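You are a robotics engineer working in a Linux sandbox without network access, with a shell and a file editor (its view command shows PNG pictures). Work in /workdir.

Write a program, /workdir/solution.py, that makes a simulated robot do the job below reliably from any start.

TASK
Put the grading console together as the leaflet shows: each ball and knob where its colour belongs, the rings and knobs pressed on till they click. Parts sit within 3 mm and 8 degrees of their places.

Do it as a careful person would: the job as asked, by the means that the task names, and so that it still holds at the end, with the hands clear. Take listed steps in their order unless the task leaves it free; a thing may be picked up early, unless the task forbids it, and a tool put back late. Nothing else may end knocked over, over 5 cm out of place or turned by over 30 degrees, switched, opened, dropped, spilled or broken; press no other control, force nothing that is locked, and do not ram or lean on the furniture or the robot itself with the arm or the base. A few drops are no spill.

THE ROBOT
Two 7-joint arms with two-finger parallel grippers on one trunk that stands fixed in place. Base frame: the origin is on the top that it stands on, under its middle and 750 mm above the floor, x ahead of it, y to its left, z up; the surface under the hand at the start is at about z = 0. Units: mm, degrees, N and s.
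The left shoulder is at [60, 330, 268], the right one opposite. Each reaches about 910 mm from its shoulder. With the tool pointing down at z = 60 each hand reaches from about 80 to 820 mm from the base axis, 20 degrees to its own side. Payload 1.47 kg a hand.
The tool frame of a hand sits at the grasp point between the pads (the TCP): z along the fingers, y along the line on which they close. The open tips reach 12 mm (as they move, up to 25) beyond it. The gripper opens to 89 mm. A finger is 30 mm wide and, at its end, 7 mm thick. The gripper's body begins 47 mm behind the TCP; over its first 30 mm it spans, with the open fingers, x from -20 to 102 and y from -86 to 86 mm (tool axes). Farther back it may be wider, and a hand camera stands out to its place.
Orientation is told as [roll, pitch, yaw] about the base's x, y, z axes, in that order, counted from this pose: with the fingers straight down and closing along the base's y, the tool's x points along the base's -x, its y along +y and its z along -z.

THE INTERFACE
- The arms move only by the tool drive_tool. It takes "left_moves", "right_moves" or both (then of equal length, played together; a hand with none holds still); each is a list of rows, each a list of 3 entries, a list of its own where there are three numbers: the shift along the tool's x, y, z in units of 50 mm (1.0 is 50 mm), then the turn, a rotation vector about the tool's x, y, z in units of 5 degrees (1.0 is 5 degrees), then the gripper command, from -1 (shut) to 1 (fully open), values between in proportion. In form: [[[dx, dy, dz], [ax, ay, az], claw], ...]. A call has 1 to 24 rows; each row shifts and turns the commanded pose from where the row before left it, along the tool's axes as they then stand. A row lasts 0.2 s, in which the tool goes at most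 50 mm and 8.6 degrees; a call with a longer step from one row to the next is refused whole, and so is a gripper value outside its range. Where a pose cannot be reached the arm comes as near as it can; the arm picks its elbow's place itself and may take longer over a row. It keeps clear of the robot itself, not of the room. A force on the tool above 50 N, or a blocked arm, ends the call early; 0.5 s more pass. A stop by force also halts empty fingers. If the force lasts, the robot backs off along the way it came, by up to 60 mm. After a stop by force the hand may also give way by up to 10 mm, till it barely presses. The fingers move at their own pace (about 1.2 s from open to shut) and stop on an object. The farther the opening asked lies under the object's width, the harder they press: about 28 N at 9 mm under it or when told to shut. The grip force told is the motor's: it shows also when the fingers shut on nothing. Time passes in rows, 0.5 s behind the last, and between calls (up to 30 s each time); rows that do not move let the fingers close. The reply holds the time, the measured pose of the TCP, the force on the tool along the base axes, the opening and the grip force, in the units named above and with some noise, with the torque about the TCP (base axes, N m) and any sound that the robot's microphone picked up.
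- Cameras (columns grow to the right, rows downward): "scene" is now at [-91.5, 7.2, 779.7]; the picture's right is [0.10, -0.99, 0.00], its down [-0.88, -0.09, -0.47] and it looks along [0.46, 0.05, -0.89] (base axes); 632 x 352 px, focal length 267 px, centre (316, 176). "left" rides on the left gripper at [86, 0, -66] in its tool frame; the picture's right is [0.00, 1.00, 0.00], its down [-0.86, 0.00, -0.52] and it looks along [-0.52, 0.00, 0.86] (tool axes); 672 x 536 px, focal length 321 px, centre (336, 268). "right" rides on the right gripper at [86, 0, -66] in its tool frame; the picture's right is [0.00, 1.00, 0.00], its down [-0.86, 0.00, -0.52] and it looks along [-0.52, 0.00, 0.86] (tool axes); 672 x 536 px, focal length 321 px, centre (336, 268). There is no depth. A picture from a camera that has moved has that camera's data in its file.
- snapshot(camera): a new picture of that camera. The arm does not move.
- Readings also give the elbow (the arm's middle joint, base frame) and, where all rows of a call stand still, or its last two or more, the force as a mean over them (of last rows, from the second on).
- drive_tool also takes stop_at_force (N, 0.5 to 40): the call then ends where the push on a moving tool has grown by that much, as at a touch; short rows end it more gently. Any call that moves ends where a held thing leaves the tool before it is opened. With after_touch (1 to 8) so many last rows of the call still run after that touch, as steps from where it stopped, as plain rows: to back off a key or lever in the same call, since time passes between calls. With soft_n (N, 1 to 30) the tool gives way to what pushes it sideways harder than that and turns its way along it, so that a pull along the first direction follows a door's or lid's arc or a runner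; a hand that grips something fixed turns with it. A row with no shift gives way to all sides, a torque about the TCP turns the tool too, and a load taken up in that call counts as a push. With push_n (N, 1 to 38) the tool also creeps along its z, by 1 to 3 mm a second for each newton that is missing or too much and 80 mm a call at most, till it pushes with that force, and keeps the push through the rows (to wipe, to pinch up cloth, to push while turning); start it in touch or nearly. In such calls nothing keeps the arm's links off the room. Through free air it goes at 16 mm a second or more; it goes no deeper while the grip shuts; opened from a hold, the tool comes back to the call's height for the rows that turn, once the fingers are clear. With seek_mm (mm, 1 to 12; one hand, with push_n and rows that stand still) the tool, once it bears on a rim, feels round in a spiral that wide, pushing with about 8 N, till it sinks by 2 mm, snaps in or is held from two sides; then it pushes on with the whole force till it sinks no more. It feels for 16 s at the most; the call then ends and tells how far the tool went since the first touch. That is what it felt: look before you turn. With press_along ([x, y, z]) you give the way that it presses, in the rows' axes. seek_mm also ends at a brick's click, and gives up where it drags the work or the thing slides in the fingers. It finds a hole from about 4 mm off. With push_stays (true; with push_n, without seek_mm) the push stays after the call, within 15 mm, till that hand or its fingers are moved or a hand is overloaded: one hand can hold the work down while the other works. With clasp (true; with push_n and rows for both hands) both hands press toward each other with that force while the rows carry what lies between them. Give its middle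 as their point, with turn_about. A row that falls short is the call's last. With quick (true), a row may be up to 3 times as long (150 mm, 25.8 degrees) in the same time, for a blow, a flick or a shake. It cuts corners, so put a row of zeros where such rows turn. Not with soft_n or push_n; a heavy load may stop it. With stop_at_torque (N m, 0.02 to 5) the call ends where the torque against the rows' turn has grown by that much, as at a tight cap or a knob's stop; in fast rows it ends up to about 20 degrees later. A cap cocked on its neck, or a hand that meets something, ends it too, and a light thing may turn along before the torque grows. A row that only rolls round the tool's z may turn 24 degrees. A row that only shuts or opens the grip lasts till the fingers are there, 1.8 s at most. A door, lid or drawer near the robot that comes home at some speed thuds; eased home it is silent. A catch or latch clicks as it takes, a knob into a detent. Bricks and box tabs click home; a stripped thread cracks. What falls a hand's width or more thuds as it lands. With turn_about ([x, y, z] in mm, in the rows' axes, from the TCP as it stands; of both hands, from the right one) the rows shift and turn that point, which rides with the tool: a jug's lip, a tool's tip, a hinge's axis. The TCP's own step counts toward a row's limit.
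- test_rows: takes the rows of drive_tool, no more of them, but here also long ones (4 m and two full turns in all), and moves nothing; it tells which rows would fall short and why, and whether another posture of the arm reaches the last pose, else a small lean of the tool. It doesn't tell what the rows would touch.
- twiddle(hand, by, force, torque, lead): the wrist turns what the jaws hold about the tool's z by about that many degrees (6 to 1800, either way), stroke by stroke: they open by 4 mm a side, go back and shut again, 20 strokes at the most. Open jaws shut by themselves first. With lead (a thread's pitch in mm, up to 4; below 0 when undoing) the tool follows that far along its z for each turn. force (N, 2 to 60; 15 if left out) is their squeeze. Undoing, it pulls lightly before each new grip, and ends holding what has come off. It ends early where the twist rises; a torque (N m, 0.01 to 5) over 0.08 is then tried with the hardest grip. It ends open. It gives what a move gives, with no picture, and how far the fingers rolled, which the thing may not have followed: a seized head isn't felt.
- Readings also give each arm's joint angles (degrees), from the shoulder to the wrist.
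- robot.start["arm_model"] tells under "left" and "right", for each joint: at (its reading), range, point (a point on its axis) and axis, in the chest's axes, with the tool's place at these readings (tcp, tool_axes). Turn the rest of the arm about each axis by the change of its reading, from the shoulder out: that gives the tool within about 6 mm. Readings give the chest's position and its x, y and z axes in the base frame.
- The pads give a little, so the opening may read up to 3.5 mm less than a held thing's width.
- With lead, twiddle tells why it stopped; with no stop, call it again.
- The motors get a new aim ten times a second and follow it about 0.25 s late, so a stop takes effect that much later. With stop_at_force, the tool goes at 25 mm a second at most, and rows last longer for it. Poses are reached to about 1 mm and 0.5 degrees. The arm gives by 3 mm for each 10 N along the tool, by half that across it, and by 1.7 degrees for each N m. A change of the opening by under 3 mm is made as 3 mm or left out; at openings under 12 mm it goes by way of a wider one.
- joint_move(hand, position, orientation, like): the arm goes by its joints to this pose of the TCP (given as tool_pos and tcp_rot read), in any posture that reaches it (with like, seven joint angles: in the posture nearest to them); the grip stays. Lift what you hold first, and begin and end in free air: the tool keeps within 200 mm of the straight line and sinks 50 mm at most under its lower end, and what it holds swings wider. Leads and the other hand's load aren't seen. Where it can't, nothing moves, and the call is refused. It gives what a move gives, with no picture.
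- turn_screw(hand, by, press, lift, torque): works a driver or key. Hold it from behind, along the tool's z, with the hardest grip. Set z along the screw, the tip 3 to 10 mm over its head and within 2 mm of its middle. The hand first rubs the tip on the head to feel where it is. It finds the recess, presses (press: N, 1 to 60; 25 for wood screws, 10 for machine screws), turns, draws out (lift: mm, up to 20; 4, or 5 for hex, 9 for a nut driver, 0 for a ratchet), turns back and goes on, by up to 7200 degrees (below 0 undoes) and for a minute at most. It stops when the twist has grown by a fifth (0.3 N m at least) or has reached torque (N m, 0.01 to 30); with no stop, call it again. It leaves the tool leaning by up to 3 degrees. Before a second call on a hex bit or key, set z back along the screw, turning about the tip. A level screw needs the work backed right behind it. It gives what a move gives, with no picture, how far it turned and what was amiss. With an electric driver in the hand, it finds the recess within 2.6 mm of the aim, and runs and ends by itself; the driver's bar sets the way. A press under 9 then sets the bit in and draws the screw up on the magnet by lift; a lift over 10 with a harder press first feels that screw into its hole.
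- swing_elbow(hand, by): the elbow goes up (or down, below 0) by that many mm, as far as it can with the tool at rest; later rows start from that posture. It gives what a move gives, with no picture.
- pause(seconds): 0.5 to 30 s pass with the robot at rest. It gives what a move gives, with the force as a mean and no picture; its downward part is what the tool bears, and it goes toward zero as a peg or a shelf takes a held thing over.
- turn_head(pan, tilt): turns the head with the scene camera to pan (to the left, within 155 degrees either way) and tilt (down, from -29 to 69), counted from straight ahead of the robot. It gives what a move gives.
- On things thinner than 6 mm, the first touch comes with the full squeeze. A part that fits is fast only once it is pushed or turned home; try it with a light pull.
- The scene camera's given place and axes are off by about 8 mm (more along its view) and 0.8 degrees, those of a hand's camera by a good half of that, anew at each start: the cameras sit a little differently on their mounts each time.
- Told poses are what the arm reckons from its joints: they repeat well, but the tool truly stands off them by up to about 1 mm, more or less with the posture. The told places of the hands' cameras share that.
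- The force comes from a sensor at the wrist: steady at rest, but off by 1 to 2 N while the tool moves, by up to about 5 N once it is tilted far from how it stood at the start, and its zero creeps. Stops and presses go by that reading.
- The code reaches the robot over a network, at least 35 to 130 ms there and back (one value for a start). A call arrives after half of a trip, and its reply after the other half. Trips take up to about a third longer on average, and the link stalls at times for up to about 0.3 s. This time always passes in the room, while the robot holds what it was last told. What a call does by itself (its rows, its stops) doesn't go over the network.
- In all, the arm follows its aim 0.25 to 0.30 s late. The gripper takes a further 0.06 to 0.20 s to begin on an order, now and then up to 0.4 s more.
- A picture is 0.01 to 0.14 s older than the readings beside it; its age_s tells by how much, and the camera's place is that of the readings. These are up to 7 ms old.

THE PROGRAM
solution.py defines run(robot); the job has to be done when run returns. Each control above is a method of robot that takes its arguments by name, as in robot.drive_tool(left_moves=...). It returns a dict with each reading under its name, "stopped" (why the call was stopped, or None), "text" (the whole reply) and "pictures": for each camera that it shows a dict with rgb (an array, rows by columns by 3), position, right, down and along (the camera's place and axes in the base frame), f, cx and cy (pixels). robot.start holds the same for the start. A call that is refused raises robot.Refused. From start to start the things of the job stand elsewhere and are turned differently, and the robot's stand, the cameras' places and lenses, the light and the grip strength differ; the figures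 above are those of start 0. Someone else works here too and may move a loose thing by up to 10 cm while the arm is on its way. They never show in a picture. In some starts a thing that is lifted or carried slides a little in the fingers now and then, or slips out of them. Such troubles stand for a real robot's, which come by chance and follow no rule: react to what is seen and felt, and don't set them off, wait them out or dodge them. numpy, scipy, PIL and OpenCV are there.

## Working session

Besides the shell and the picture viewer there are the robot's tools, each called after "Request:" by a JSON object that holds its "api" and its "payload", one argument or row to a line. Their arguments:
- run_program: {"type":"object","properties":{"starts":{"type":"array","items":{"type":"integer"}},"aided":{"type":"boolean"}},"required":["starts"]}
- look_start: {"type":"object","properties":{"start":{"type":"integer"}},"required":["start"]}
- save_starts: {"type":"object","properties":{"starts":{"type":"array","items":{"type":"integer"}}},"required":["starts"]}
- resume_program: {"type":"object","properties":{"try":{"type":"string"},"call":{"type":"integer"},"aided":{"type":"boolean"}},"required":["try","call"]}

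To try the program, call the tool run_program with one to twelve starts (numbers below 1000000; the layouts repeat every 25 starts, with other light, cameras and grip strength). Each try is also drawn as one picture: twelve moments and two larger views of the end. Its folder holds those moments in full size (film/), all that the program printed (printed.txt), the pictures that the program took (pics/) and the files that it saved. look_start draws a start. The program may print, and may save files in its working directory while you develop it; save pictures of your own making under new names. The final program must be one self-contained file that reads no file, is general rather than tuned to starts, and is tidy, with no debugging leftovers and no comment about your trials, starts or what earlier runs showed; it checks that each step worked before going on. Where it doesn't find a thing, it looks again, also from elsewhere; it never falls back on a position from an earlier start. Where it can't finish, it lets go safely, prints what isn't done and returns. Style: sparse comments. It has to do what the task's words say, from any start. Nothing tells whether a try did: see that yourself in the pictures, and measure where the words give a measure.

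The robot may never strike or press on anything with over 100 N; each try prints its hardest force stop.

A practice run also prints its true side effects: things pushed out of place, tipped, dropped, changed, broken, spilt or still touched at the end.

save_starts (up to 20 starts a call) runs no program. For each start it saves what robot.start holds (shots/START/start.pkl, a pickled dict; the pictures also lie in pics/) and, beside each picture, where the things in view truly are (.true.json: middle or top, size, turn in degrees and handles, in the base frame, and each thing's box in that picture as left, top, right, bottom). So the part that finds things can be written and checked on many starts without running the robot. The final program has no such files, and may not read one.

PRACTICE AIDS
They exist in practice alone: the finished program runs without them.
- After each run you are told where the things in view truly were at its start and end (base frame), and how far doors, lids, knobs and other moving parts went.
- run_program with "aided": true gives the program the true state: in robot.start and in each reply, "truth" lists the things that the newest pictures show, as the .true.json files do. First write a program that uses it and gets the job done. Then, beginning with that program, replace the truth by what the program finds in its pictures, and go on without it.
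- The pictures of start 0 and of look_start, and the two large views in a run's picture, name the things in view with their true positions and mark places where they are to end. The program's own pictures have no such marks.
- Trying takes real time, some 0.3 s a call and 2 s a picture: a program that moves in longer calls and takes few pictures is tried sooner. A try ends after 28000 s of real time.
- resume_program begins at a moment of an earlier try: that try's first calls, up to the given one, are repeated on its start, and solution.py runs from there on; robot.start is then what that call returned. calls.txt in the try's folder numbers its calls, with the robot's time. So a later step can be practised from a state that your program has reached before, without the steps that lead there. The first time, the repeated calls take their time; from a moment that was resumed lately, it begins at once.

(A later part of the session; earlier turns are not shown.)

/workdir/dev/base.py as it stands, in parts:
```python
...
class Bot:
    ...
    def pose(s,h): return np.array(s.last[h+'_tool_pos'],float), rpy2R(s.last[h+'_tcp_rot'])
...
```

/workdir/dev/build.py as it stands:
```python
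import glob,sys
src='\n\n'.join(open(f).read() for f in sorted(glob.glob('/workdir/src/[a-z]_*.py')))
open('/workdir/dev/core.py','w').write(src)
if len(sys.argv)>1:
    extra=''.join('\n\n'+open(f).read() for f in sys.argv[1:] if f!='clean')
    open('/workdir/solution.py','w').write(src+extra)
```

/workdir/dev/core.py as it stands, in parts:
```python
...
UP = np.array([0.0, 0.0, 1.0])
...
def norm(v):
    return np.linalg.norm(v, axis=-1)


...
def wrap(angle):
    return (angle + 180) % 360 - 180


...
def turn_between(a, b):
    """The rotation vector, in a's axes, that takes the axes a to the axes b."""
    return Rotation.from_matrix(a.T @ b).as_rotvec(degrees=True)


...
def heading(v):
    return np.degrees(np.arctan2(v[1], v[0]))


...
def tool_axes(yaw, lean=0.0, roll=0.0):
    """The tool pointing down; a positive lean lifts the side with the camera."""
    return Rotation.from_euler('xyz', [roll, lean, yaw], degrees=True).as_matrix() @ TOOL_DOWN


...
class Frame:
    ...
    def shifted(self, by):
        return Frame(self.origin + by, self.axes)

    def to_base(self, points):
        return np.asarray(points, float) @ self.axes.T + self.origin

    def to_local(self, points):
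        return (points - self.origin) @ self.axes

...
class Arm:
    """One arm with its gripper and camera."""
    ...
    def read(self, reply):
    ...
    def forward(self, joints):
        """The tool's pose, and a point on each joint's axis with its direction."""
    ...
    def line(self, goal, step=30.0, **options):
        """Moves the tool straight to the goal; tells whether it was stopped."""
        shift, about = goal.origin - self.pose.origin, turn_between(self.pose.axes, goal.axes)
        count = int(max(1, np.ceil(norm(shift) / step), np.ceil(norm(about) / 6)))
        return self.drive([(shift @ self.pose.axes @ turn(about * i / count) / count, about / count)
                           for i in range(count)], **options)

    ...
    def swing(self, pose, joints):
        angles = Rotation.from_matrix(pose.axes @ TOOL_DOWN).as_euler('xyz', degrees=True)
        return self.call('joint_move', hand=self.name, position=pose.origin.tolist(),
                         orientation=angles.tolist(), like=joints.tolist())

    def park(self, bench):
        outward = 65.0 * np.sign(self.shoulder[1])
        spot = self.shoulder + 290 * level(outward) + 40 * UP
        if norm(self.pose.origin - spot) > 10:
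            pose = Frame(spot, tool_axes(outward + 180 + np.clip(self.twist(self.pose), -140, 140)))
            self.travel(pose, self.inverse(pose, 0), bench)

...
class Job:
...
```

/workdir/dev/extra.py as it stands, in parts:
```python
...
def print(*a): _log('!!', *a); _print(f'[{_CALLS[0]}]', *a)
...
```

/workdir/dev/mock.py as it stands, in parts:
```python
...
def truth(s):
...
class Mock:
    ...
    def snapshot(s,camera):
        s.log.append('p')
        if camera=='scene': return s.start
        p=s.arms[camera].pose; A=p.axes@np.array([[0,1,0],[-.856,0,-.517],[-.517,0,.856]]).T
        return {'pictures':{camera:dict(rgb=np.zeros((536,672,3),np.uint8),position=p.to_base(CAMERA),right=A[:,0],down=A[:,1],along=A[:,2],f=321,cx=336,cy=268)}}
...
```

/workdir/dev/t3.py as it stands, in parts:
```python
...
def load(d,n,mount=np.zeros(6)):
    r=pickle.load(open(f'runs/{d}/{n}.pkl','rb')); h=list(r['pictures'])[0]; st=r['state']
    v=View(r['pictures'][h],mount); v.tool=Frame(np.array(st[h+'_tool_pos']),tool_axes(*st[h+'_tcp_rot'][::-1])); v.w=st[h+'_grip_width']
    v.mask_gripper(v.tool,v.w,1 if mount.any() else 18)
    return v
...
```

```bash
cd /workdir; cat > /tmp/a.py <<'E'
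exec(open('/workdir/dev/ld.py').read())
class R: start=pickle.load(open('shots/0/start.pkl','rb'))
print({k:v for k,v in R.start['arm_model']['right'].items() if k not in('point','axis','range')}, list(R.start['arm_model']))
a=Arm(R,'right')
def inv(self,pose,swivel,flip):
    wrist = pose.to_base([0, 0, -240]) - self.shoulder
    joints = np.array([heading(wrist) * self.spins[0, 2], -20, swivel, 150, flip*150, -55 if flip else 55, 0.0])
    tool, _, spins = self.forward(joints)
    have, want = tool.axes[:, 1], pose.axes[:, 1]
    joints[6] = np.degrees(np.arctan2(np.cross(have, want) @ spins[6], have @ want))
    free = [0, 1, 3, 4, 5, 6]
    for _ in range(40):
        tool, pivots, spins = self.forward(joints)
        error = np.r_[pose.origin - tool.origin, 200 * tool.axes @ np.radians(turn_between(tool.axes, pose.axes))]
        if norm(error) < 0.3: return np.round(wrap(joints)).astype(int).tolist(), np.round(pivots[3]).tolist(), np.round(pivots[4]).tolist()
        jacobian = np.c_[np.cross(spins, tool.origin - pivots), 200 * spins].T[:, free]
        step = np.degrees(np.linalg.solve(jacobian.T @ jacobian + 25 * np.eye(6), jacobian.T @ error))
        joints[free] += step * min(1, 25 / abs(step).max())
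for xy in [(177,-285),(185,-224),(207,-337),(54,-201),(119,-243)]:
  for z in (32,115):
    for sw in (0,20,40):
      for fl in (0,1): print(xy,z,sw,fl,inv(a,Frame(np.array([*xy,z],float),tool_axes(heading(np.array(xy)-a.shoulder[:2])+180)),sw,fl))
E
python3 /tmp/a.py | head -38
```

```text
{'at': [62.73, -32.96, -24.49, 121.01, -12.94, 89.32, -138.09], 'slides': [False, False, False, False, False, False, False], 'tcp': [348.6, -178.1, 98.2], 'tool_axes': [[-1.0, -0.0002, -0.0018], [-0.0002, 1.0, 0.0038], [0.0018, 0.0038, -1.0]]} ['left', 'right']
(177, -285) 32 0 0 None
(177, -285) 32 0 1 ([21, -10, 0, 168, -180, -22, 180], [59.0, -330.0, 566.0], [248.0, -258.0, 279.0])
(177, -285) 32 20 0 None
(177, -285) 32 20 1 ([-5, -11, 20, 168, -170, -23, 165], [52.0, -311.0, 565.0], [253.0, -278.0, 279.0])
(177, -285) 32 40 0 None
(177, -285) 32 40 1 ([-33, -16, 40, 170, -155, -25, 142], [42.0, -279.0, 561.0], [250.0, -307.0, 279.0])
(177, -285) 115 0 0 ([21, -94, 0, -173, 0, 88, 0], [-217.0, -436.0, 299.0], [106.0, -312.0, 362.0])
(177, -285) 115 0 1 ([21, -29, 0, 164, -180, -45, 180], [-29.0, -364.0, 550.0], [248.0, -258.0, 362.0])
(177, -285) 115 20 0 ([7, -96, 20, -174, 20, 90, -16], [-237.0, -350.0, 286.0], [101.0, -292.0, 362.0])
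(177, -285) 115 20 1 ([-10, -32, 20, 165, -166, -47, 156], [-48.0, -292.0, 543.0], [253.0, -289.0, 362.0])
(177, -285) 115 40 0 ([-11, -105, 40, -176, 39, 102, -34], [-222.0, -241.0, 231.0], [103.0, -268.0, 362.0])
(177, -285) 115 40 1 ([-47, -47, 40, 168, -146, -57, 122], [-44.0, -171.0, 497.0], [237.0, -331.0, 362.0])
(185, -224) 32 0 0 ([40, -48, 0, -170, 0, 37, 0], [-79.0, -447.0, 504.0], [127.0, -273.0, 279.0])
(185, -224) 32 0 1 ([40, -3, 0, 160, -180, -23, 180], [86.0, -308.0, 564.0], [243.0, -175.0, 279.0])
(185, -224) 32 20 0 ([34, -48, 20, -170, 24, 39, -11], [-103.0, -419.0, 501.0], [118.0, -261.0, 279.0])
(185, -224) 32 20 1 ([19, -4, 20, 160, -177, -23, 176], [83.0, -303.0, 564.0], [247.0, -180.0, 279.0])
(185, -224) 32 40 0 ([26, -50, 40, -172, 45, 44, -22], [-135.0, -385.0, 487.0], [113.0, -248.0, 279.0])
(185, -224) 32 40 1 ([-3, -5, 40, 161, -172, -23, 169], [78.0, -297.0, 563.0], [251.0, -186.0, 279.0])
(185, -224) 115 0 0 ([40, -71, 0, -178, 0, 69, 0], [-138.0, -497.0, 414.0], [127.0, -273.0, 362.0])
(185, -224) 115 0 1 ([40, -20, 0, 157, -180, -43, 180], [23.0, -361.0, 562.0], [243.0, -175.0, 362.0])
(185, -224) 115 20 0 ([26, -73, 20, -179, 20, 71, -15], [-187.0, -429.0, 402.0], [116.0, -257.0, 362.0])
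(185, -224) 115 20 1 ([14, -21, 20, 157, -170, -43, 165], [-3.0, -327.0, 559.0], [254.0, -192.0, 362.0])
(185, -224) 115 40 0 ([8, -81, 40, 179, 40, 82, -31], [-226.0, -338.0, 352.0], [110.0, -236.0, 362.0])
(185, -224) 115 40 1 ([-15, -29, 40, 159, -155, -47, 143], [-36.0, -269.0, 543.0], [261.0, -220.0, 362.0])
(207, -337) 32 0 0 ([-3, -62, 0, -166, 0, 48, 0], [-175.0, -319.0, 451.0], [131.0, -333.0, 279.0])
(207, -337) 32 0 1 ([-3, -6, 0, 164, -180, -23, 180], [80.0, -331.0, 565.0], [283.0, -341.0, 279.0])
(207, -337) 32 20 0 ([-6, -62, 20, -166, 24, 49, -9], [-173.0, -289.0, 449.0], [132.0, -321.0, 279.0])
(207, -337) 32 20 1 ([-26, -7, 20, 164, -174, -23, 171], [80.0, -320.0, 565.0], [282.0, -352.0, 279.0])
(207, -337) 32 40 0 ([-11, -63, 40, -168, 45, 54, -18], [-172.0, -249.0, 437.0], [136.0, -310.0, 279.0])
(207, -337) 32 40 1 ([-50, -9, 40, 164, -165, -23, 159], [82.0, -304.0, 564.0], [277.0, -368.0, 279.0])
(207, -337) 115 0 0 ([-3, -80, 0, -176, 0, 76, 0], [-220.0, -317.0, 370.0], [131.0, -333.0, 362.0])
(207, -337) 115 0 1 ([-3, -23, 0, 160, -180, -43, 180], [-8.0, -327.0, 558.0], [283.0, -341.0, 362.0])
(207, -337) 115 20 0 ([-17, -82, 20, -176, 20, 79, -15], [-207.0, -231.0, 357.0], [135.0, -314.0, 362.0])
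(207, -337) 115 20 1 ([-31, -26, 20, 161, -168, -44, 161], [-1.0, -272.0, 554.0], [278.0, -365.0, 362.0])
(207, -337) 115 40 0 ([-34, -91, 40, -179, 40, 90, -32], [-164.0, -137.0, 303.0], [145.0, -293.0, 362.0])
(207, -337) 115 40 1 ([-63, -36, 40, 163, -150, -50, 134], [25.0, -189.0, 528.0], [257.0, -394.0, 362.0])
(54, -201) 32 0 0 ([93, -100, 0, -159, 0, 79, 0], [73.0, -627.0, 268.0], [57.0, -277.0, 279.0])
```

```bash
cd /workdir; cat > dev/x1.py <<'E'
def inv(self,pose,swivel,flip):
    wrist = pose.to_base([0, 0, -240]) - self.shoulder
    joints = np.array([heading(wrist) * self.spins[0, 2], -20, swivel, 150, flip*150, -55 if flip else 55, 0.0])
    tool, _, spins = self.forward(joints)
    have, want = tool.axes[:, 1], pose.axes[:, 1]
    joints[6] = np.degrees(np.arctan2(np.cross(have, want) @ spins[6], have @ want))
    free = [0, 1, 3, 4, 5, 6]
    for _ in range(40):
        tool, pivots, spins = self.forward(joints)
        error = np.r_[pose.origin - tool.origin, 200 * tool.axes @ np.radians(turn_between(tool.axes, pose.axes))]
        if norm(error) < 0.3: return wrap(joints)
        jacobian = np.c_[np.cross(spins, tool.origin - pivots), 200 * spins].T[:, free]
        step = np.degrees(np.linalg.solve(jacobian.T @ jacobian + 25 * np.eye(6), jacobian.T @ error))
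        joints[free] += step * min(1, 25 / abs(step).max())
def run(robot):
    import time
    job=Job(robot); L,R=job.arms; out=open('out.txt','w')
    for a in job.arms: a.park(job.bench)
    def jm(a,xyz,yaw,sw=0,flip=0,lean=0):
        p=Frame(np.array(xyz,float),tool_axes(yaw,lean)); q=inv(a,p,sw,flip); t=time.time()
        try: a.swing(p,q); print(a.name,xyz,yaw,np.round(q).astype(int).tolist(),'->',a.joints.astype(int).tolist(),a.pose.origin.astype(int).tolist()); return True
        except Refusal as e: print(a.name,xyz,yaw,np.round(q).astype(int).tolist(),'REFUSED',f'{time.time()-t:.0f}s')
    def test(a,xyz,yaw):
        p=Frame(np.array(xyz,float),tool_axes(yaw)); sh=(p.origin-a.pose.origin)@a.pose.axes; ab=turn_between(a.pose.axes,p.axes)
        r=robot.test_rows(**{a.name+'_moves':[[(sh/50).tolist(),(ab/5).tolist(),1]]}); out.write(f'{xyz} {yaw} {r["text"]}\n')
    jm(R,(300,-250,150),35+180)
    for xy,yaw,sw in (((177,-285),201,40),((207,-337),177,55),((119,-243),236,55),((54,-201),270,-55)):
        if jm(R,(*xy,125),yaw,sw,1):
            R.line(R.pose.shifted(-65*UP)); print('  down',R.joints.astype(int).tolist(),R.pose.origin.astype(int).tolist()); R.line(R.pose.shifted(65*UP)); robot.snapshot(camera='scene')
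    jm(R,(330,-128,130),0)
    R.park(job.bench)
    jm(L,(280,-60,150),180)
    t=time.time()
    for x in (120,160,200,240):
        for y in range(-360,41,50): test(L,(x,y,110),180)
    print('tests',time.time()-t)
    for xyz in ((230,-230,115),(205,-230,115),(185,-224,115)): jm(L,xyz,180)
    jm(L,(280,-60,150),180)
    jm(R,(405,-620,330),140)
    for xyz in ((205,-230,115),(185,-224,115),(177,-285,115),(119,-200,115)): jm(L,xyz,180)
    out.close()
E
python3 dev/build.py dev/x1.py
```

```text
(no output)
```

Request:
{"api": "run_program", "payload": {
  "starts": [0],
  "aided": true
}}

```text
start 0: the program crashed; ended at 9 s after 5 calls; force stops 0; side effects: none; picture: runs/008_start0/film.png
truly, at the start (base frame, mm): blue trackball middle [299.0, 293.0, 31.0], turned -171.0 degrees; grey trackball middle [236.0, 190.0, 31.0], turned 89.0 degrees; orange trackball middle [503.0, 299.0, 31.0], turned -107.0 degrees; trackball ring middle [177.0, -285.0, 12.0], turned -141.0 degrees; trackball ring middle [269.0, -324.0, 17.0], turned 89.0 degrees; trackball ring middle [432.0, -313.0, 17.0], turned -24.0 degrees; red encoder knob middle [343.0, -248.0, 21.0], turned -164.0 degrees; green encoder knob middle [454.0, 277.0, 21.0], turned 5.0 degrees; blue encoder knob middle [246.0, -207.0, 21.0], turned 80.0 degrees; yellow encoder knob middle [183.0, 9.0, 10.0], turned -90.0 degrees; white encoder knob middle [224.0, -132.0, 21.0], turned -88.0 degrees; grading console body middle [360.0, -20.0, 36.0], turned -90.0 degrees; grading console kit board middle [455.0, -20.0, 8.0], turned -90.0 degrees; grading console leaflet middle [616.0, -20.0, 144.0], turned -90.0 degrees
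truly, at the end (base frame, mm): blue trackball middle [299.0, 293.0, 31.0], turned -171.0 degrees; grey trackball middle [236.0, 190.0, 31.0], turned 89.0 degrees; orange trackball middle [503.0, 299.0, 31.0], turned -107.0 degrees; trackball ring middle [177.0, -285.0, 12.0], turned -141.0 degrees; trackball ring middle [269.0, -324.0, 17.0], turned 89.0 degrees; trackball ring middle [432.0, -313.0, 17.0], turned -24.0 degrees; red encoder knob middle [343.0, -248.0, 21.0], turned -164.0 degrees; green encoder knob middle [454.0, 277.0, 21.0], turned 5.0 degrees; blue encoder knob middle [246.0, -207.0, 21.0], turned 80.0 degrees; yellow encoder knob middle [183.0, 9.0, 10.0], turned -90.0 degrees; white encoder knob middle [224.0, -132.0, 21.0], turned -88.0 degrees; grading console body middle [360.0, -20.0, 36.0], turned -90.0 degrees; grading console kit board middle [455.0, -20.0, 8.0], turned -90.0 degrees; grading console leaflet middle [616.0, -20.0, 144.0], turned -90.0 degrees
right (300, -250, 150) 215 [18, -40, 0, 165, 0, 56, -17] -> [18, -40, 0, 164, 0, 55, -16] [300, -249, 149]
right (177, -285, 125) 201 [-49, -50, 40, 167, -145, -60, 119] REFUSED 0s
right (207, -337, 125) 177 [-105, -83, 55, 170, -126, -89, 86] REFUSED 0s
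Traceback (most recent call last):
  File "solution.py", line 1519, in run
    if jm(R,(*xy,125),yaw,sw,1):
       ~~^^^^^^^^^^^^^^^^^^^^^^
  File "solution.py", line 1512, in jm
    try: a.swing(p,q); print(a.name,xyz,yaw,np.round(q).astype(int).tolist(),'->',a.joints.astype(int).tolist(),a.pose.origin.astype(int).tolist()); return True
         ~~~~~~~^^^^^
  File "solution.py", line 940, in swing
    orientation=angles.tolist(), like=joints.tolist())
                                      ^^^^^^^^^^^^^
AttributeError: 'NoneType' object has no attribute 'tolist'
```

```bash
cd /workdir; python3 - <<'E'
s=open('dev/x1.py').read()
s=s[:s.index("    jm(R,(300,-250,150)")]
s=s.replace("        try: a.swing","        if q is None: print('noik',xyz,yaw); return\n        try: a.swing").replace("'REFUSED',f'{time.time()-t:.0f}s'","str(e)[22:70]").replace("def test(a,xyz,yaw):","def test(a,xyz,yaw,lean=0):").replace("tool_axes(yaw)); sh","tool_axes(yaw,lean)); sh").replace("{xyz} {yaw} {r","{a.name} {xyz} {yaw} {lean} {r")
s+='''
    jm(R,(300,-250,150),35+180)
    for xy,rad in (((177,-285),21),((185,-224),40),((207,-337),-3),((119,-243),56),((54,-201),93)):
        for z in (32,115):
            for dy in (180,90):
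                test(R,(*xy,z),rad+dy)
            for lean in (-20,-35): test(R,(*xy,z),rad+180,lean)
    jm(R,(185,-224,115),220,40,1)
    jm(R,(200,-210,115),220,40,1)
    jm(R,(215,-200,115),220,40,1)
    jm(R,(185,-224,115),220,40,1)
    jm(R,(177,-285,100),201,40,1)
    jm(R,(330,-128,130),0)
    R.park(job.bench)
    jm(L,(280,-60,150),180)
    t=time.time()
    for x in (120,160,200,240):
        for y in range(-360,41,50): test(L,(x,y,110),180)
    print('tests',time.time()-t)
    for xyz in ((230,-230,115),(205,-230,115),(185,-224,115)): jm(L,xyz,180)
    jm(L,(280,-60,150),180)
    jm(R,(405,-620,330),140)
    for xyz in ((205,-230,115),(185,-224,115),(177,-285,115),(119,-200,115)): jm(L,xyz,180)
    out.close()
'''
open('dev/x1.py','w').write(s)
E
python3 dev/build.py dev/x1.py
```

```text
(no output)
```

Request:
{"api": "run_program", "payload": {
  "starts": [0],
  "aided": true
}}

```text
start 0: the program ran to its end; ended at 45 s after 96 calls; force stops 0; side effects: none; picture: runs/009_start0/film.png
truly, at the start (base frame, mm): blue trackball middle [299.0, 293.0, 31.0], turned -171.0 degrees; grey trackball middle [236.0, 190.0, 31.0], turned 89.0 degrees; orange trackball middle [503.0, 299.0, 31.0], turned -107.0 degrees; trackball ring middle [177.0, -285.0, 12.0], turned -141.0 degrees; trackball ring middle [269.0, -324.0, 17.0], turned 89.0 degrees; trackball ring middle [432.0, -313.0, 17.0], turned -24.0 degrees; red encoder knob middle [343.0, -248.0, 21.0], turned -164.0 degrees; green encoder knob middle [454.0, 277.0, 21.0], turned 5.0 degrees; blue encoder knob middle [246.0, -207.0, 21.0], turned 80.0 degrees; yellow encoder knob middle [183.0, 9.0, 10.0], turned -90.0 degrees; white encoder knob middle [224.0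, -132.0, 21.0], turned -88.0 degrees; grading console body middle [360.0, -20.0, 36.0], turned -90.0 degrees; grading console kit board middle [455.0, -20.0, 8.0], turned -90.0 degrees; grading console leaflet middle [616.0, -20.0, 144.0], turned -90.0 degrees
truly, at the end (base frame, mm): blue trackball middle [299.0, 293.0, 31.0], turned -171.0 degrees; grey trackball middle [236.0, 190.0, 31.0], turned 89.0 degrees; orange trackball middle [503.0, 299.0, 31.0], turned -107.0 degrees; trackball ring middle [177.0, -285.0, 12.0], turned -141.0 degrees; trackball ring middle [269.0, -324.0, 17.0], turned 89.0 degrees; trackball ring middle [432.0, -313.0, 17.0], turned -24.0 degrees; red encoder knob middle [343.0, -248.0, 21.0], turned -164.0 degrees; green encoder knob middle [454.0, 277.0, 21.0], turned 5.0 degrees; blue encoder knob middle [246.0, -207.0, 21.0], turned 80.0 degrees; yellow encoder knob middle [183.0, 9.0, 10.0], turned -90.0 degrees; white encoder knob middle [224.0, -132.0, 21.0], turned -88.0 degrees; grading console body middle [360.0, -20.0, 36.0], turned -90.0 degrees; grading console kit board middle [455.0, -20.0, 8.0], turned -90.0 degrees; grading console leaflet middle [616.0, -20.0, 144.0], turned -90.0 degrees
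right (300, -250, 150) 215 [18, -40, 0, 165, 0, 56, -17] -> [18, -40, 0, 164, 0, 55, -16] [299, -249, 150]
right (185, -224, 115) 220 [-15, -29, 40, 159, -155, -47, 143] -> [-18, -30, 41, 159, -152, -48, 140] [184, -223, 115]
right (200, -210, 115) 220 [-11, -22, 40, 154, -160, -45, 153] -> [-13, -23, 42, 154, -158, -45, 150] [200, -210, 115]
right (215, -200, 115) 220 [-8, -16, 40, 150, -165, -43, 160] -> [-11, -17, 42, 150, -163, -43, 157] [214, -200, 115]
right (185, -224, 115) 220 [-15, -29, 40, 159, -155, -47, 143] -> [-18, -30, 41, 159, -152, -48, 140] [185, -224, 115]
right (177, -285, 100) 201 [-43, -42, 40, 169, -146, -51, 125] : it found no way there; nothing moved
right (330, -128, 130) 0 [37, -17, 0, 152, 0, 45, -143] -> [38, -17, -1, 152, 0, 44, -142] [330, -128, 129]
left (280, -60, 150) 180 [61, 2, 0, 129, 0, 50, 61] -> [49, 1, 11, 128, 0, 49, 60] [279, -59, 149]
tests 16.322818517684937
left (230, -230, 115) 180 [73, 29, 0, 97, 0, 54, 73] -> [72, 28, 0, 97, 0, 54, 73] [229, -230, 114]
left (205, -230, 115) 180 [75, 27, 0, 99, 0, 53, 75] : it found no way there; nothing moved
left (185, -224, 115) 180 [77, 25, 0, 102, 0, 52, 77] : it found no way there; nothing moved
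left (280, -60, 150) 180 [61, 2, 0, 129, 0, 50, 61] -> [62, 1, -2, 128, 0, 49, 60] [279, -60, 150]
right (405, -620, 330) 140 [-40, -6, 0, 106, 0, 79, 0] -> [-41, -5, 1, 106, 0, 79, 0] [405, -620, 329]
left (205, -230, 115) 180 [75, 27, 0, 99, 0, 53, 75] : it found no way there; nothing moved
left (185, -224, 115) 180 [77, 25, 0, 102, 0, 52, 77] : it found no way there; nothing moved
left (177, -285, 115) 180 [79, 37, 0, 85, 0, 59, 79] : it found no way there; nothing moved
left (119, -200, 115) 180 [84, 19, 0, 111, 0, 49, 84] : it found no way there; nothing moved
```

```bash
cd /workdir; cut -c1-330 runs/009_start0/out.txt | head -8
```

```text
right (177, -285, 32) 201 0 right hand would fall short: row 1 (row 1: joint 2, 4 at its end (1 is at the shoulder); short by 50.0 mm and 4.0 degrees; no clear posture reaches the last pose from here; it does with the tool turned by [-14.0, -5.0, 0.0] degrees about the base axes)
right (177, -285, 32) 111 0 right hand would fall short: row 1 (row 1: joint 2, 4 at its end (1 is at the shoulder); short by 49.0 mm and 28.0 degrees; no clear posture reaches the last pose from here)
right (177, -285, 32) 201 -20 every row is in reach
right (177, -285, 32) 201 -35 every row is in reach
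right (177, -285, 115) 201 0 every row is in reach
right (177, -285, 115) 111 0 right hand would fall short: row 1 (row 1: the arm would meet the robot's body; short by 30.0 mm and 24.0 degrees; no clear posture reaches the last pose from here; it does with the tool turned by [-11.0, 28.0, 0.0] degrees about the base axes)
right (177, -285, 115) 201 -20 every row is in reach
right (177, -285, 115) 201 -35 every row is in reach
```

```bash
cd /workdir; sed 's/right hand would fall short: row 1 (row 1: //; s/left hand would fall short: row 1 (row 1: //; s/ (1 is at the shoulder)//; s/no clear posture reaches the last pose from here/NOPOST/; s/it does with the tool turned by/lean/; s/ degrees about the base axes//; s/every row is in reach/OK/; s/the arm would meet the robot.s body/BODY/; s/ mm and / /; s/ degrees//' runs/009_start0/out.txt | cut -c1-150 | sed -n '9,200p'
```

```text
right (185, -224, 32) 220 0 joint 4 at its end; short by 21.0 1.0; another posture of the arm reaches the last pose)
right (185, -224, 32) 130 0 joint 2, 4 at its end; short by 13.0 6.0; another posture of the arm reaches the last pose)
right (185, -224, 32) 220 -20 OK
right (185, -224, 32) 220 -35 OK
right (185, -224, 115) 220 0 OK
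right (185, -224, 115) 130 0 OK
right (185, -224, 115) 220 -20 OK
right (185, -224, 115) 220 -35 OK
right (207, -337, 32) 177 0 joint 2, 4 at its end; short by 34.0 7.0; another posture of the arm reaches the last pose)
right (207, -337, 32) 87 0 joint 2, 4 at its end; short by 33.0 23.0; NOPOST; lean [1.0, 15.0, 0.0])
right (207, -337, 32) 177 -20 OK
right (207, -337, 32) 177 -35 OK
right (207, -337, 115) 177 0 OK
right (207, -337, 115) 87 0 BODY; short by 9.0 9.0; NOPOST; lean [-10.0, 11.0, 0.0])
right (207, -337, 115) 177 -20 OK
right (207, -337, 115) 177 -35 OK
right (119, -243, 32) 236 0 joint 2, 4 at its end; short by 85.0 8.0; NOPOST; lean [-15.0, -3.0, 0.0])
right (119, -243, 32) 146 0 joint 2, 4 at its end; short by 85.0 27.0; NOPOST)
right (119, -243, 32) 236 -20 OK
right (119, -243, 32) 236 -35 OK
right (119, -243, 115) 236 0 BODY; short by 35.0 4.0; NOPOST; lean [-12.0, 8.0, 0.0])
right (119, -243, 115) 146 0 BODY; short by 41.0 16.0; NOPOST)
right (119, -243, 115) 236 -20 OK
right (119, -243, 115) 236 -35 OK
right (54, -201, 32) 273 0 joint 2, 4 at its end; short by 125.0 26.0; another posture of the arm reaches the last pose)
right (54, -201, 32) 183 0 joint 2, 4 at its end; short by 125.0 15.0; NOPOST; lean [-20.0, -22.0, 0.0])
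right (54, -201, 32) 273 -20 OK
right (54, -201, 32) 273 -35 OK
right (54, -201, 115) 273 0 BODY; short by 57.0 13.0; NOPOST; lean [1.0, -15.0, 0.0])
right (54, -201, 115) 183 0 BODY; short by 53.0 6.0; NOPOST; lean [-20.0, -22.0, 0.0])
right (54, -201, 115) 273 -20 OK
right (54, -201, 115) 273 -35 OK
left (120, -360, 110) 180 0 the arm would meet the other arm; short by 171.0 0.0; NOPOST)
left (120, -310, 110) 180 0 the arm would meet the other arm; short by 133.0 0.0; NOPOST)
left (120, -260, 110) 180 0 the arm would meet the other arm; short by 96.0 0.0; NOPOST)
left (120, -210, 110) 180 0 the arm would meet the other arm; short by 60.0 0.0; NOPOST; lean [-21.0, -21.0, 0.0])
left (120, -160, 110) 180 0 the arm would meet the other arm; short by 18.0 0.0; NOPOST; lean [-11.0, -11.0, 0.0])
left (120, -110, 110) 180 0 OK
left (120, -60, 110) 180 0 OK
left (120, -10, 110) 180 0 OK
left (120, 40, 110) 180 0 OK
left (160, -360, 110) 180 0 the arm would meet the other arm; short by 144.0 0.0; NOPOST)
left (160, -310, 110) 180 0 the arm would meet the other arm; short by 102.0 0.0; NOPOST)
left (160, -260, 110) 180 0 the arm would meet the other arm; short by 67.0 0.0; NOPOST; lean [-30.0, 0.0, 0.0])
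left (160, -210, 110) 180 0 the arm would meet the other arm; short by 31.0 0.0; NOPOST; lean [-15.0, 0.0, 0.0])
left (160, -160, 110) 180 0 OK
left (160, -110, 110) 180 0 OK
left (160, -60, 110) 180 0 OK
left (160, -10, 110) 180 0 OK
left (160, 40, 110) 180 0 OK
left (200, -360, 110) 180 0 the arm would meet the other arm; short by 120.0 0.0; NOPOST; lean [-11.0, 11.0, 0.0])
left (200, -310, 110) 180 0 the arm would meet the other arm; short by 76.0 0.0; NOPOST; lean [-21.0, 21.0, 0.0])
left (200, -260, 110) 180 0 the arm would meet the other arm; short by 29.0 0.0; NOPOST; lean [-15.0, 0.0, 0.0])
left (200, -210, 110) 180 0 OK
left (200, -160, 110) 180 0 OK
left (200, -110, 110) 180 0 OK
left (200, -60, 110) 180 0 OK
left (200, -10, 110) 180 0 OK
left (200, 40, 110) 180 0 OK
left (240, -360, 110) 180 0 OK
left (240, -310, 110) 180 0 OK
left (240, -260, 110) 180 0 OK
left (240, -210, 110) 180 0 OK
left (240, -160, 110) 180 0 OK
left (240, -110, 110) 180 0 OK
left (240, -60, 110) 180 0 OK
left (240, -10, 110) 180 0 OK
left (240, 40, 110) 180 0 OK
```

```bash
cd /workdir; cat > /tmp/a.py <<'E'
exec(open('/workdir/dev/mock.py').read().split('class Mock')[0])
for s in range(25):
    f,ps=truth(s); near=[(p.kind.name[0]+('L' if p.lying else 'T' if p.axis[2]<.99 else ''),*np.round(p.centre[:2]).astype(int).tolist(),int(min(norm(p.centre[:2]-(60,y)) for y in(330,-330)))) for p in ps]
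    loc=np.array([f.to_local(p.centre) for p in ps])
    print(s,np.round(f.origin[:2]).astype(int).tolist(),round(f.yaw),len(ps),'local x',loc[:,0].min().round(),loc[:,0].max().round(),'y',loc[:,1].min().round(),loc[:,1].max().round(),[n for n in near if n[-1]<225])
E
python3 /tmp/a.py
```

```text
0 [360, -20] 0 11 local x -183.0 143.0 y -304.0 319.0 [('b', 236, 190, 224), ('rT', 177, -285, 125), ('r', 269, -324, 209), ('k', 246, -207, 222)]
1 [360, -20] 0 11 local x -206.0 152.0 y -332.0 318.0 [('b', 205, 200, 194), ('r', 207, -337, 147), ('kL', 159, -177, 182), ('k', 156, -214, 150)]
2 [360, -20] 0 11 local x -209.0 148.0 y -350.0 337.0 [('rT', 185, -224, 163), ('kL', 180, -301, 123), ('kL', 164, -159, 200)]
3 [360, 80] 0 11 local x -231.0 146.0 y -363.0 331.0 [('b', 202, 411, 163), ('r', 131, -162, 182)]
4 [360, -220] 0 11 local x -239.0 113.0 y -368.0 336.0 [('r', 121, -521, 200), ('k', 222, -460, 207), ('k', 180, -166, 203)]
5 [360, -20] 0 11 local x -218.0 76.0 y -346.0 368.0 [('b', 216, 240, 180), ('k', 142, -206, 148)]
6 [360, 80] 0 11 local x -256.0 134.0 y -355.0 327.0 [('b', 223, 407, 180), ('b', 219, 244, 180)]
7 [360, -20] 0 11 local x -249.0 123.0 y -365.0 296.0 [('b', 225, 232, 191), ('kL', 257, -385, 204)]
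8 [410, -184] 45 11 local x -196.0 149.0 y -378.0 306.0 []
9 [360, 80] 0 11 local x -217.0 33.0 y -357.0 327.0 [('b', 207, 290, 152), ('b', 201, 402, 158), ('r', 143, -190, 162)]
10 [310, 30] 0 11 local x -256.0 126.0 y -355.0 325.0 [('b', 274, 355, 215), ('r', 54, -201, 129), ('k', 173, 211, 164), ('k', 182, -146, 220)]
11 [360, -20] 0 11 local x -248.0 132.0 y -349.0 330.0 [('b', 246, 310, 187), ('r', 112, -191, 148), ('k', 210, -164, 223)]
12 [360, 180] 0 11 local x -240.0 100.0 y -389.0 325.0 [('b', 199, 462, 191), ('k', 179, 206, 171)]
13 [360, 80] 0 11 local x -220.0 100.0 y -357.0 326.0 [('b', 228, 385, 176), ('rT', 182, -235, 154), ('kL', 166, 222, 151)]
14 [310, 30] 0 11 local x -189.0 141.0 y -354.0 279.0 [('b', 166, 309, 108), ('rT', 207, -324, 147), ('k', 131, -171, 174)]
15 [360, -20] 0 11 local x -202.0 131.0 y -356.0 337.0 [('b', 230, 257, 185), ('rT', 173, -147, 215), ('k', 231, -248, 189)]
16 [310, -20] 0 11 local x -225.0 122.0 y -352.0 303.0 [('b', 150, 203, 155), ('rT', 203, -368, 147), ('rT', 119, -243, 105), ('k', 208, -255, 165), ('k', 120, -125, 213)]
17 [360, -20] 0 11 local x -199.0 94.0 y -352.0 311.0 [('b', 197, 160, 218), ('r', 227, -296, 170), ('k', 230, -372, 175), ('k', 161, -223, 147)]
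18 [360, -120] 0 11 local x -207.0 144.0 y -358.0 337.0 [('r', 232, -428, 197), ('kL', 168, -273, 122)]
19 [360, -20] 0 11 local x -234.0 128.0 y -349.0 328.0 [('b', 260, 308, 201), ('rT', 210, -357, 152), ('r', 126, -222, 126), ('k', 238, -216, 211), ('k', 139, -124, 220)]
20 [360, 180] 0 10 local x -192.0 93.0 y -396.0 337.0 []
21 [360, 180] 0 9 local x -243.0 111.0 y -349.0 325.0 [('k', 244, 235, 207)]
22 [310, 30] 0 11 local x -228.0 170.0 y -296.0 333.0 [('r', 157, -177, 181), ('k', 245, -266, 195), ('k', 282, 363, 224), ('k', 219, -195, 208)]
23 [360, -20] 0 11 local x -302.0 75.0 y -360.0 330.0 [('b', 277, 294, 219), ('rT', 227, -380, 174), ('r', 58, -140, 190), ('k', 181, -177, 195)]
24 [360, -20] 0 11 local x -195.0 144.0 y -405.0 340.0 [('kL', 165, -243, 136), ('k', 199, -190, 197)]
```

```bash
cd /workdir; python3 -c "
import cv2,numpy as np
ims=[cv2.imread(f'shots/{s}/pics/000_scene.png') for s in (12,4,20,8)]
cv2.imwrite('dev/t.png',np.vstack([np.hstack(ims[:2]),np.hstack(ims[2:])]))"
```

```text
(no output)
```

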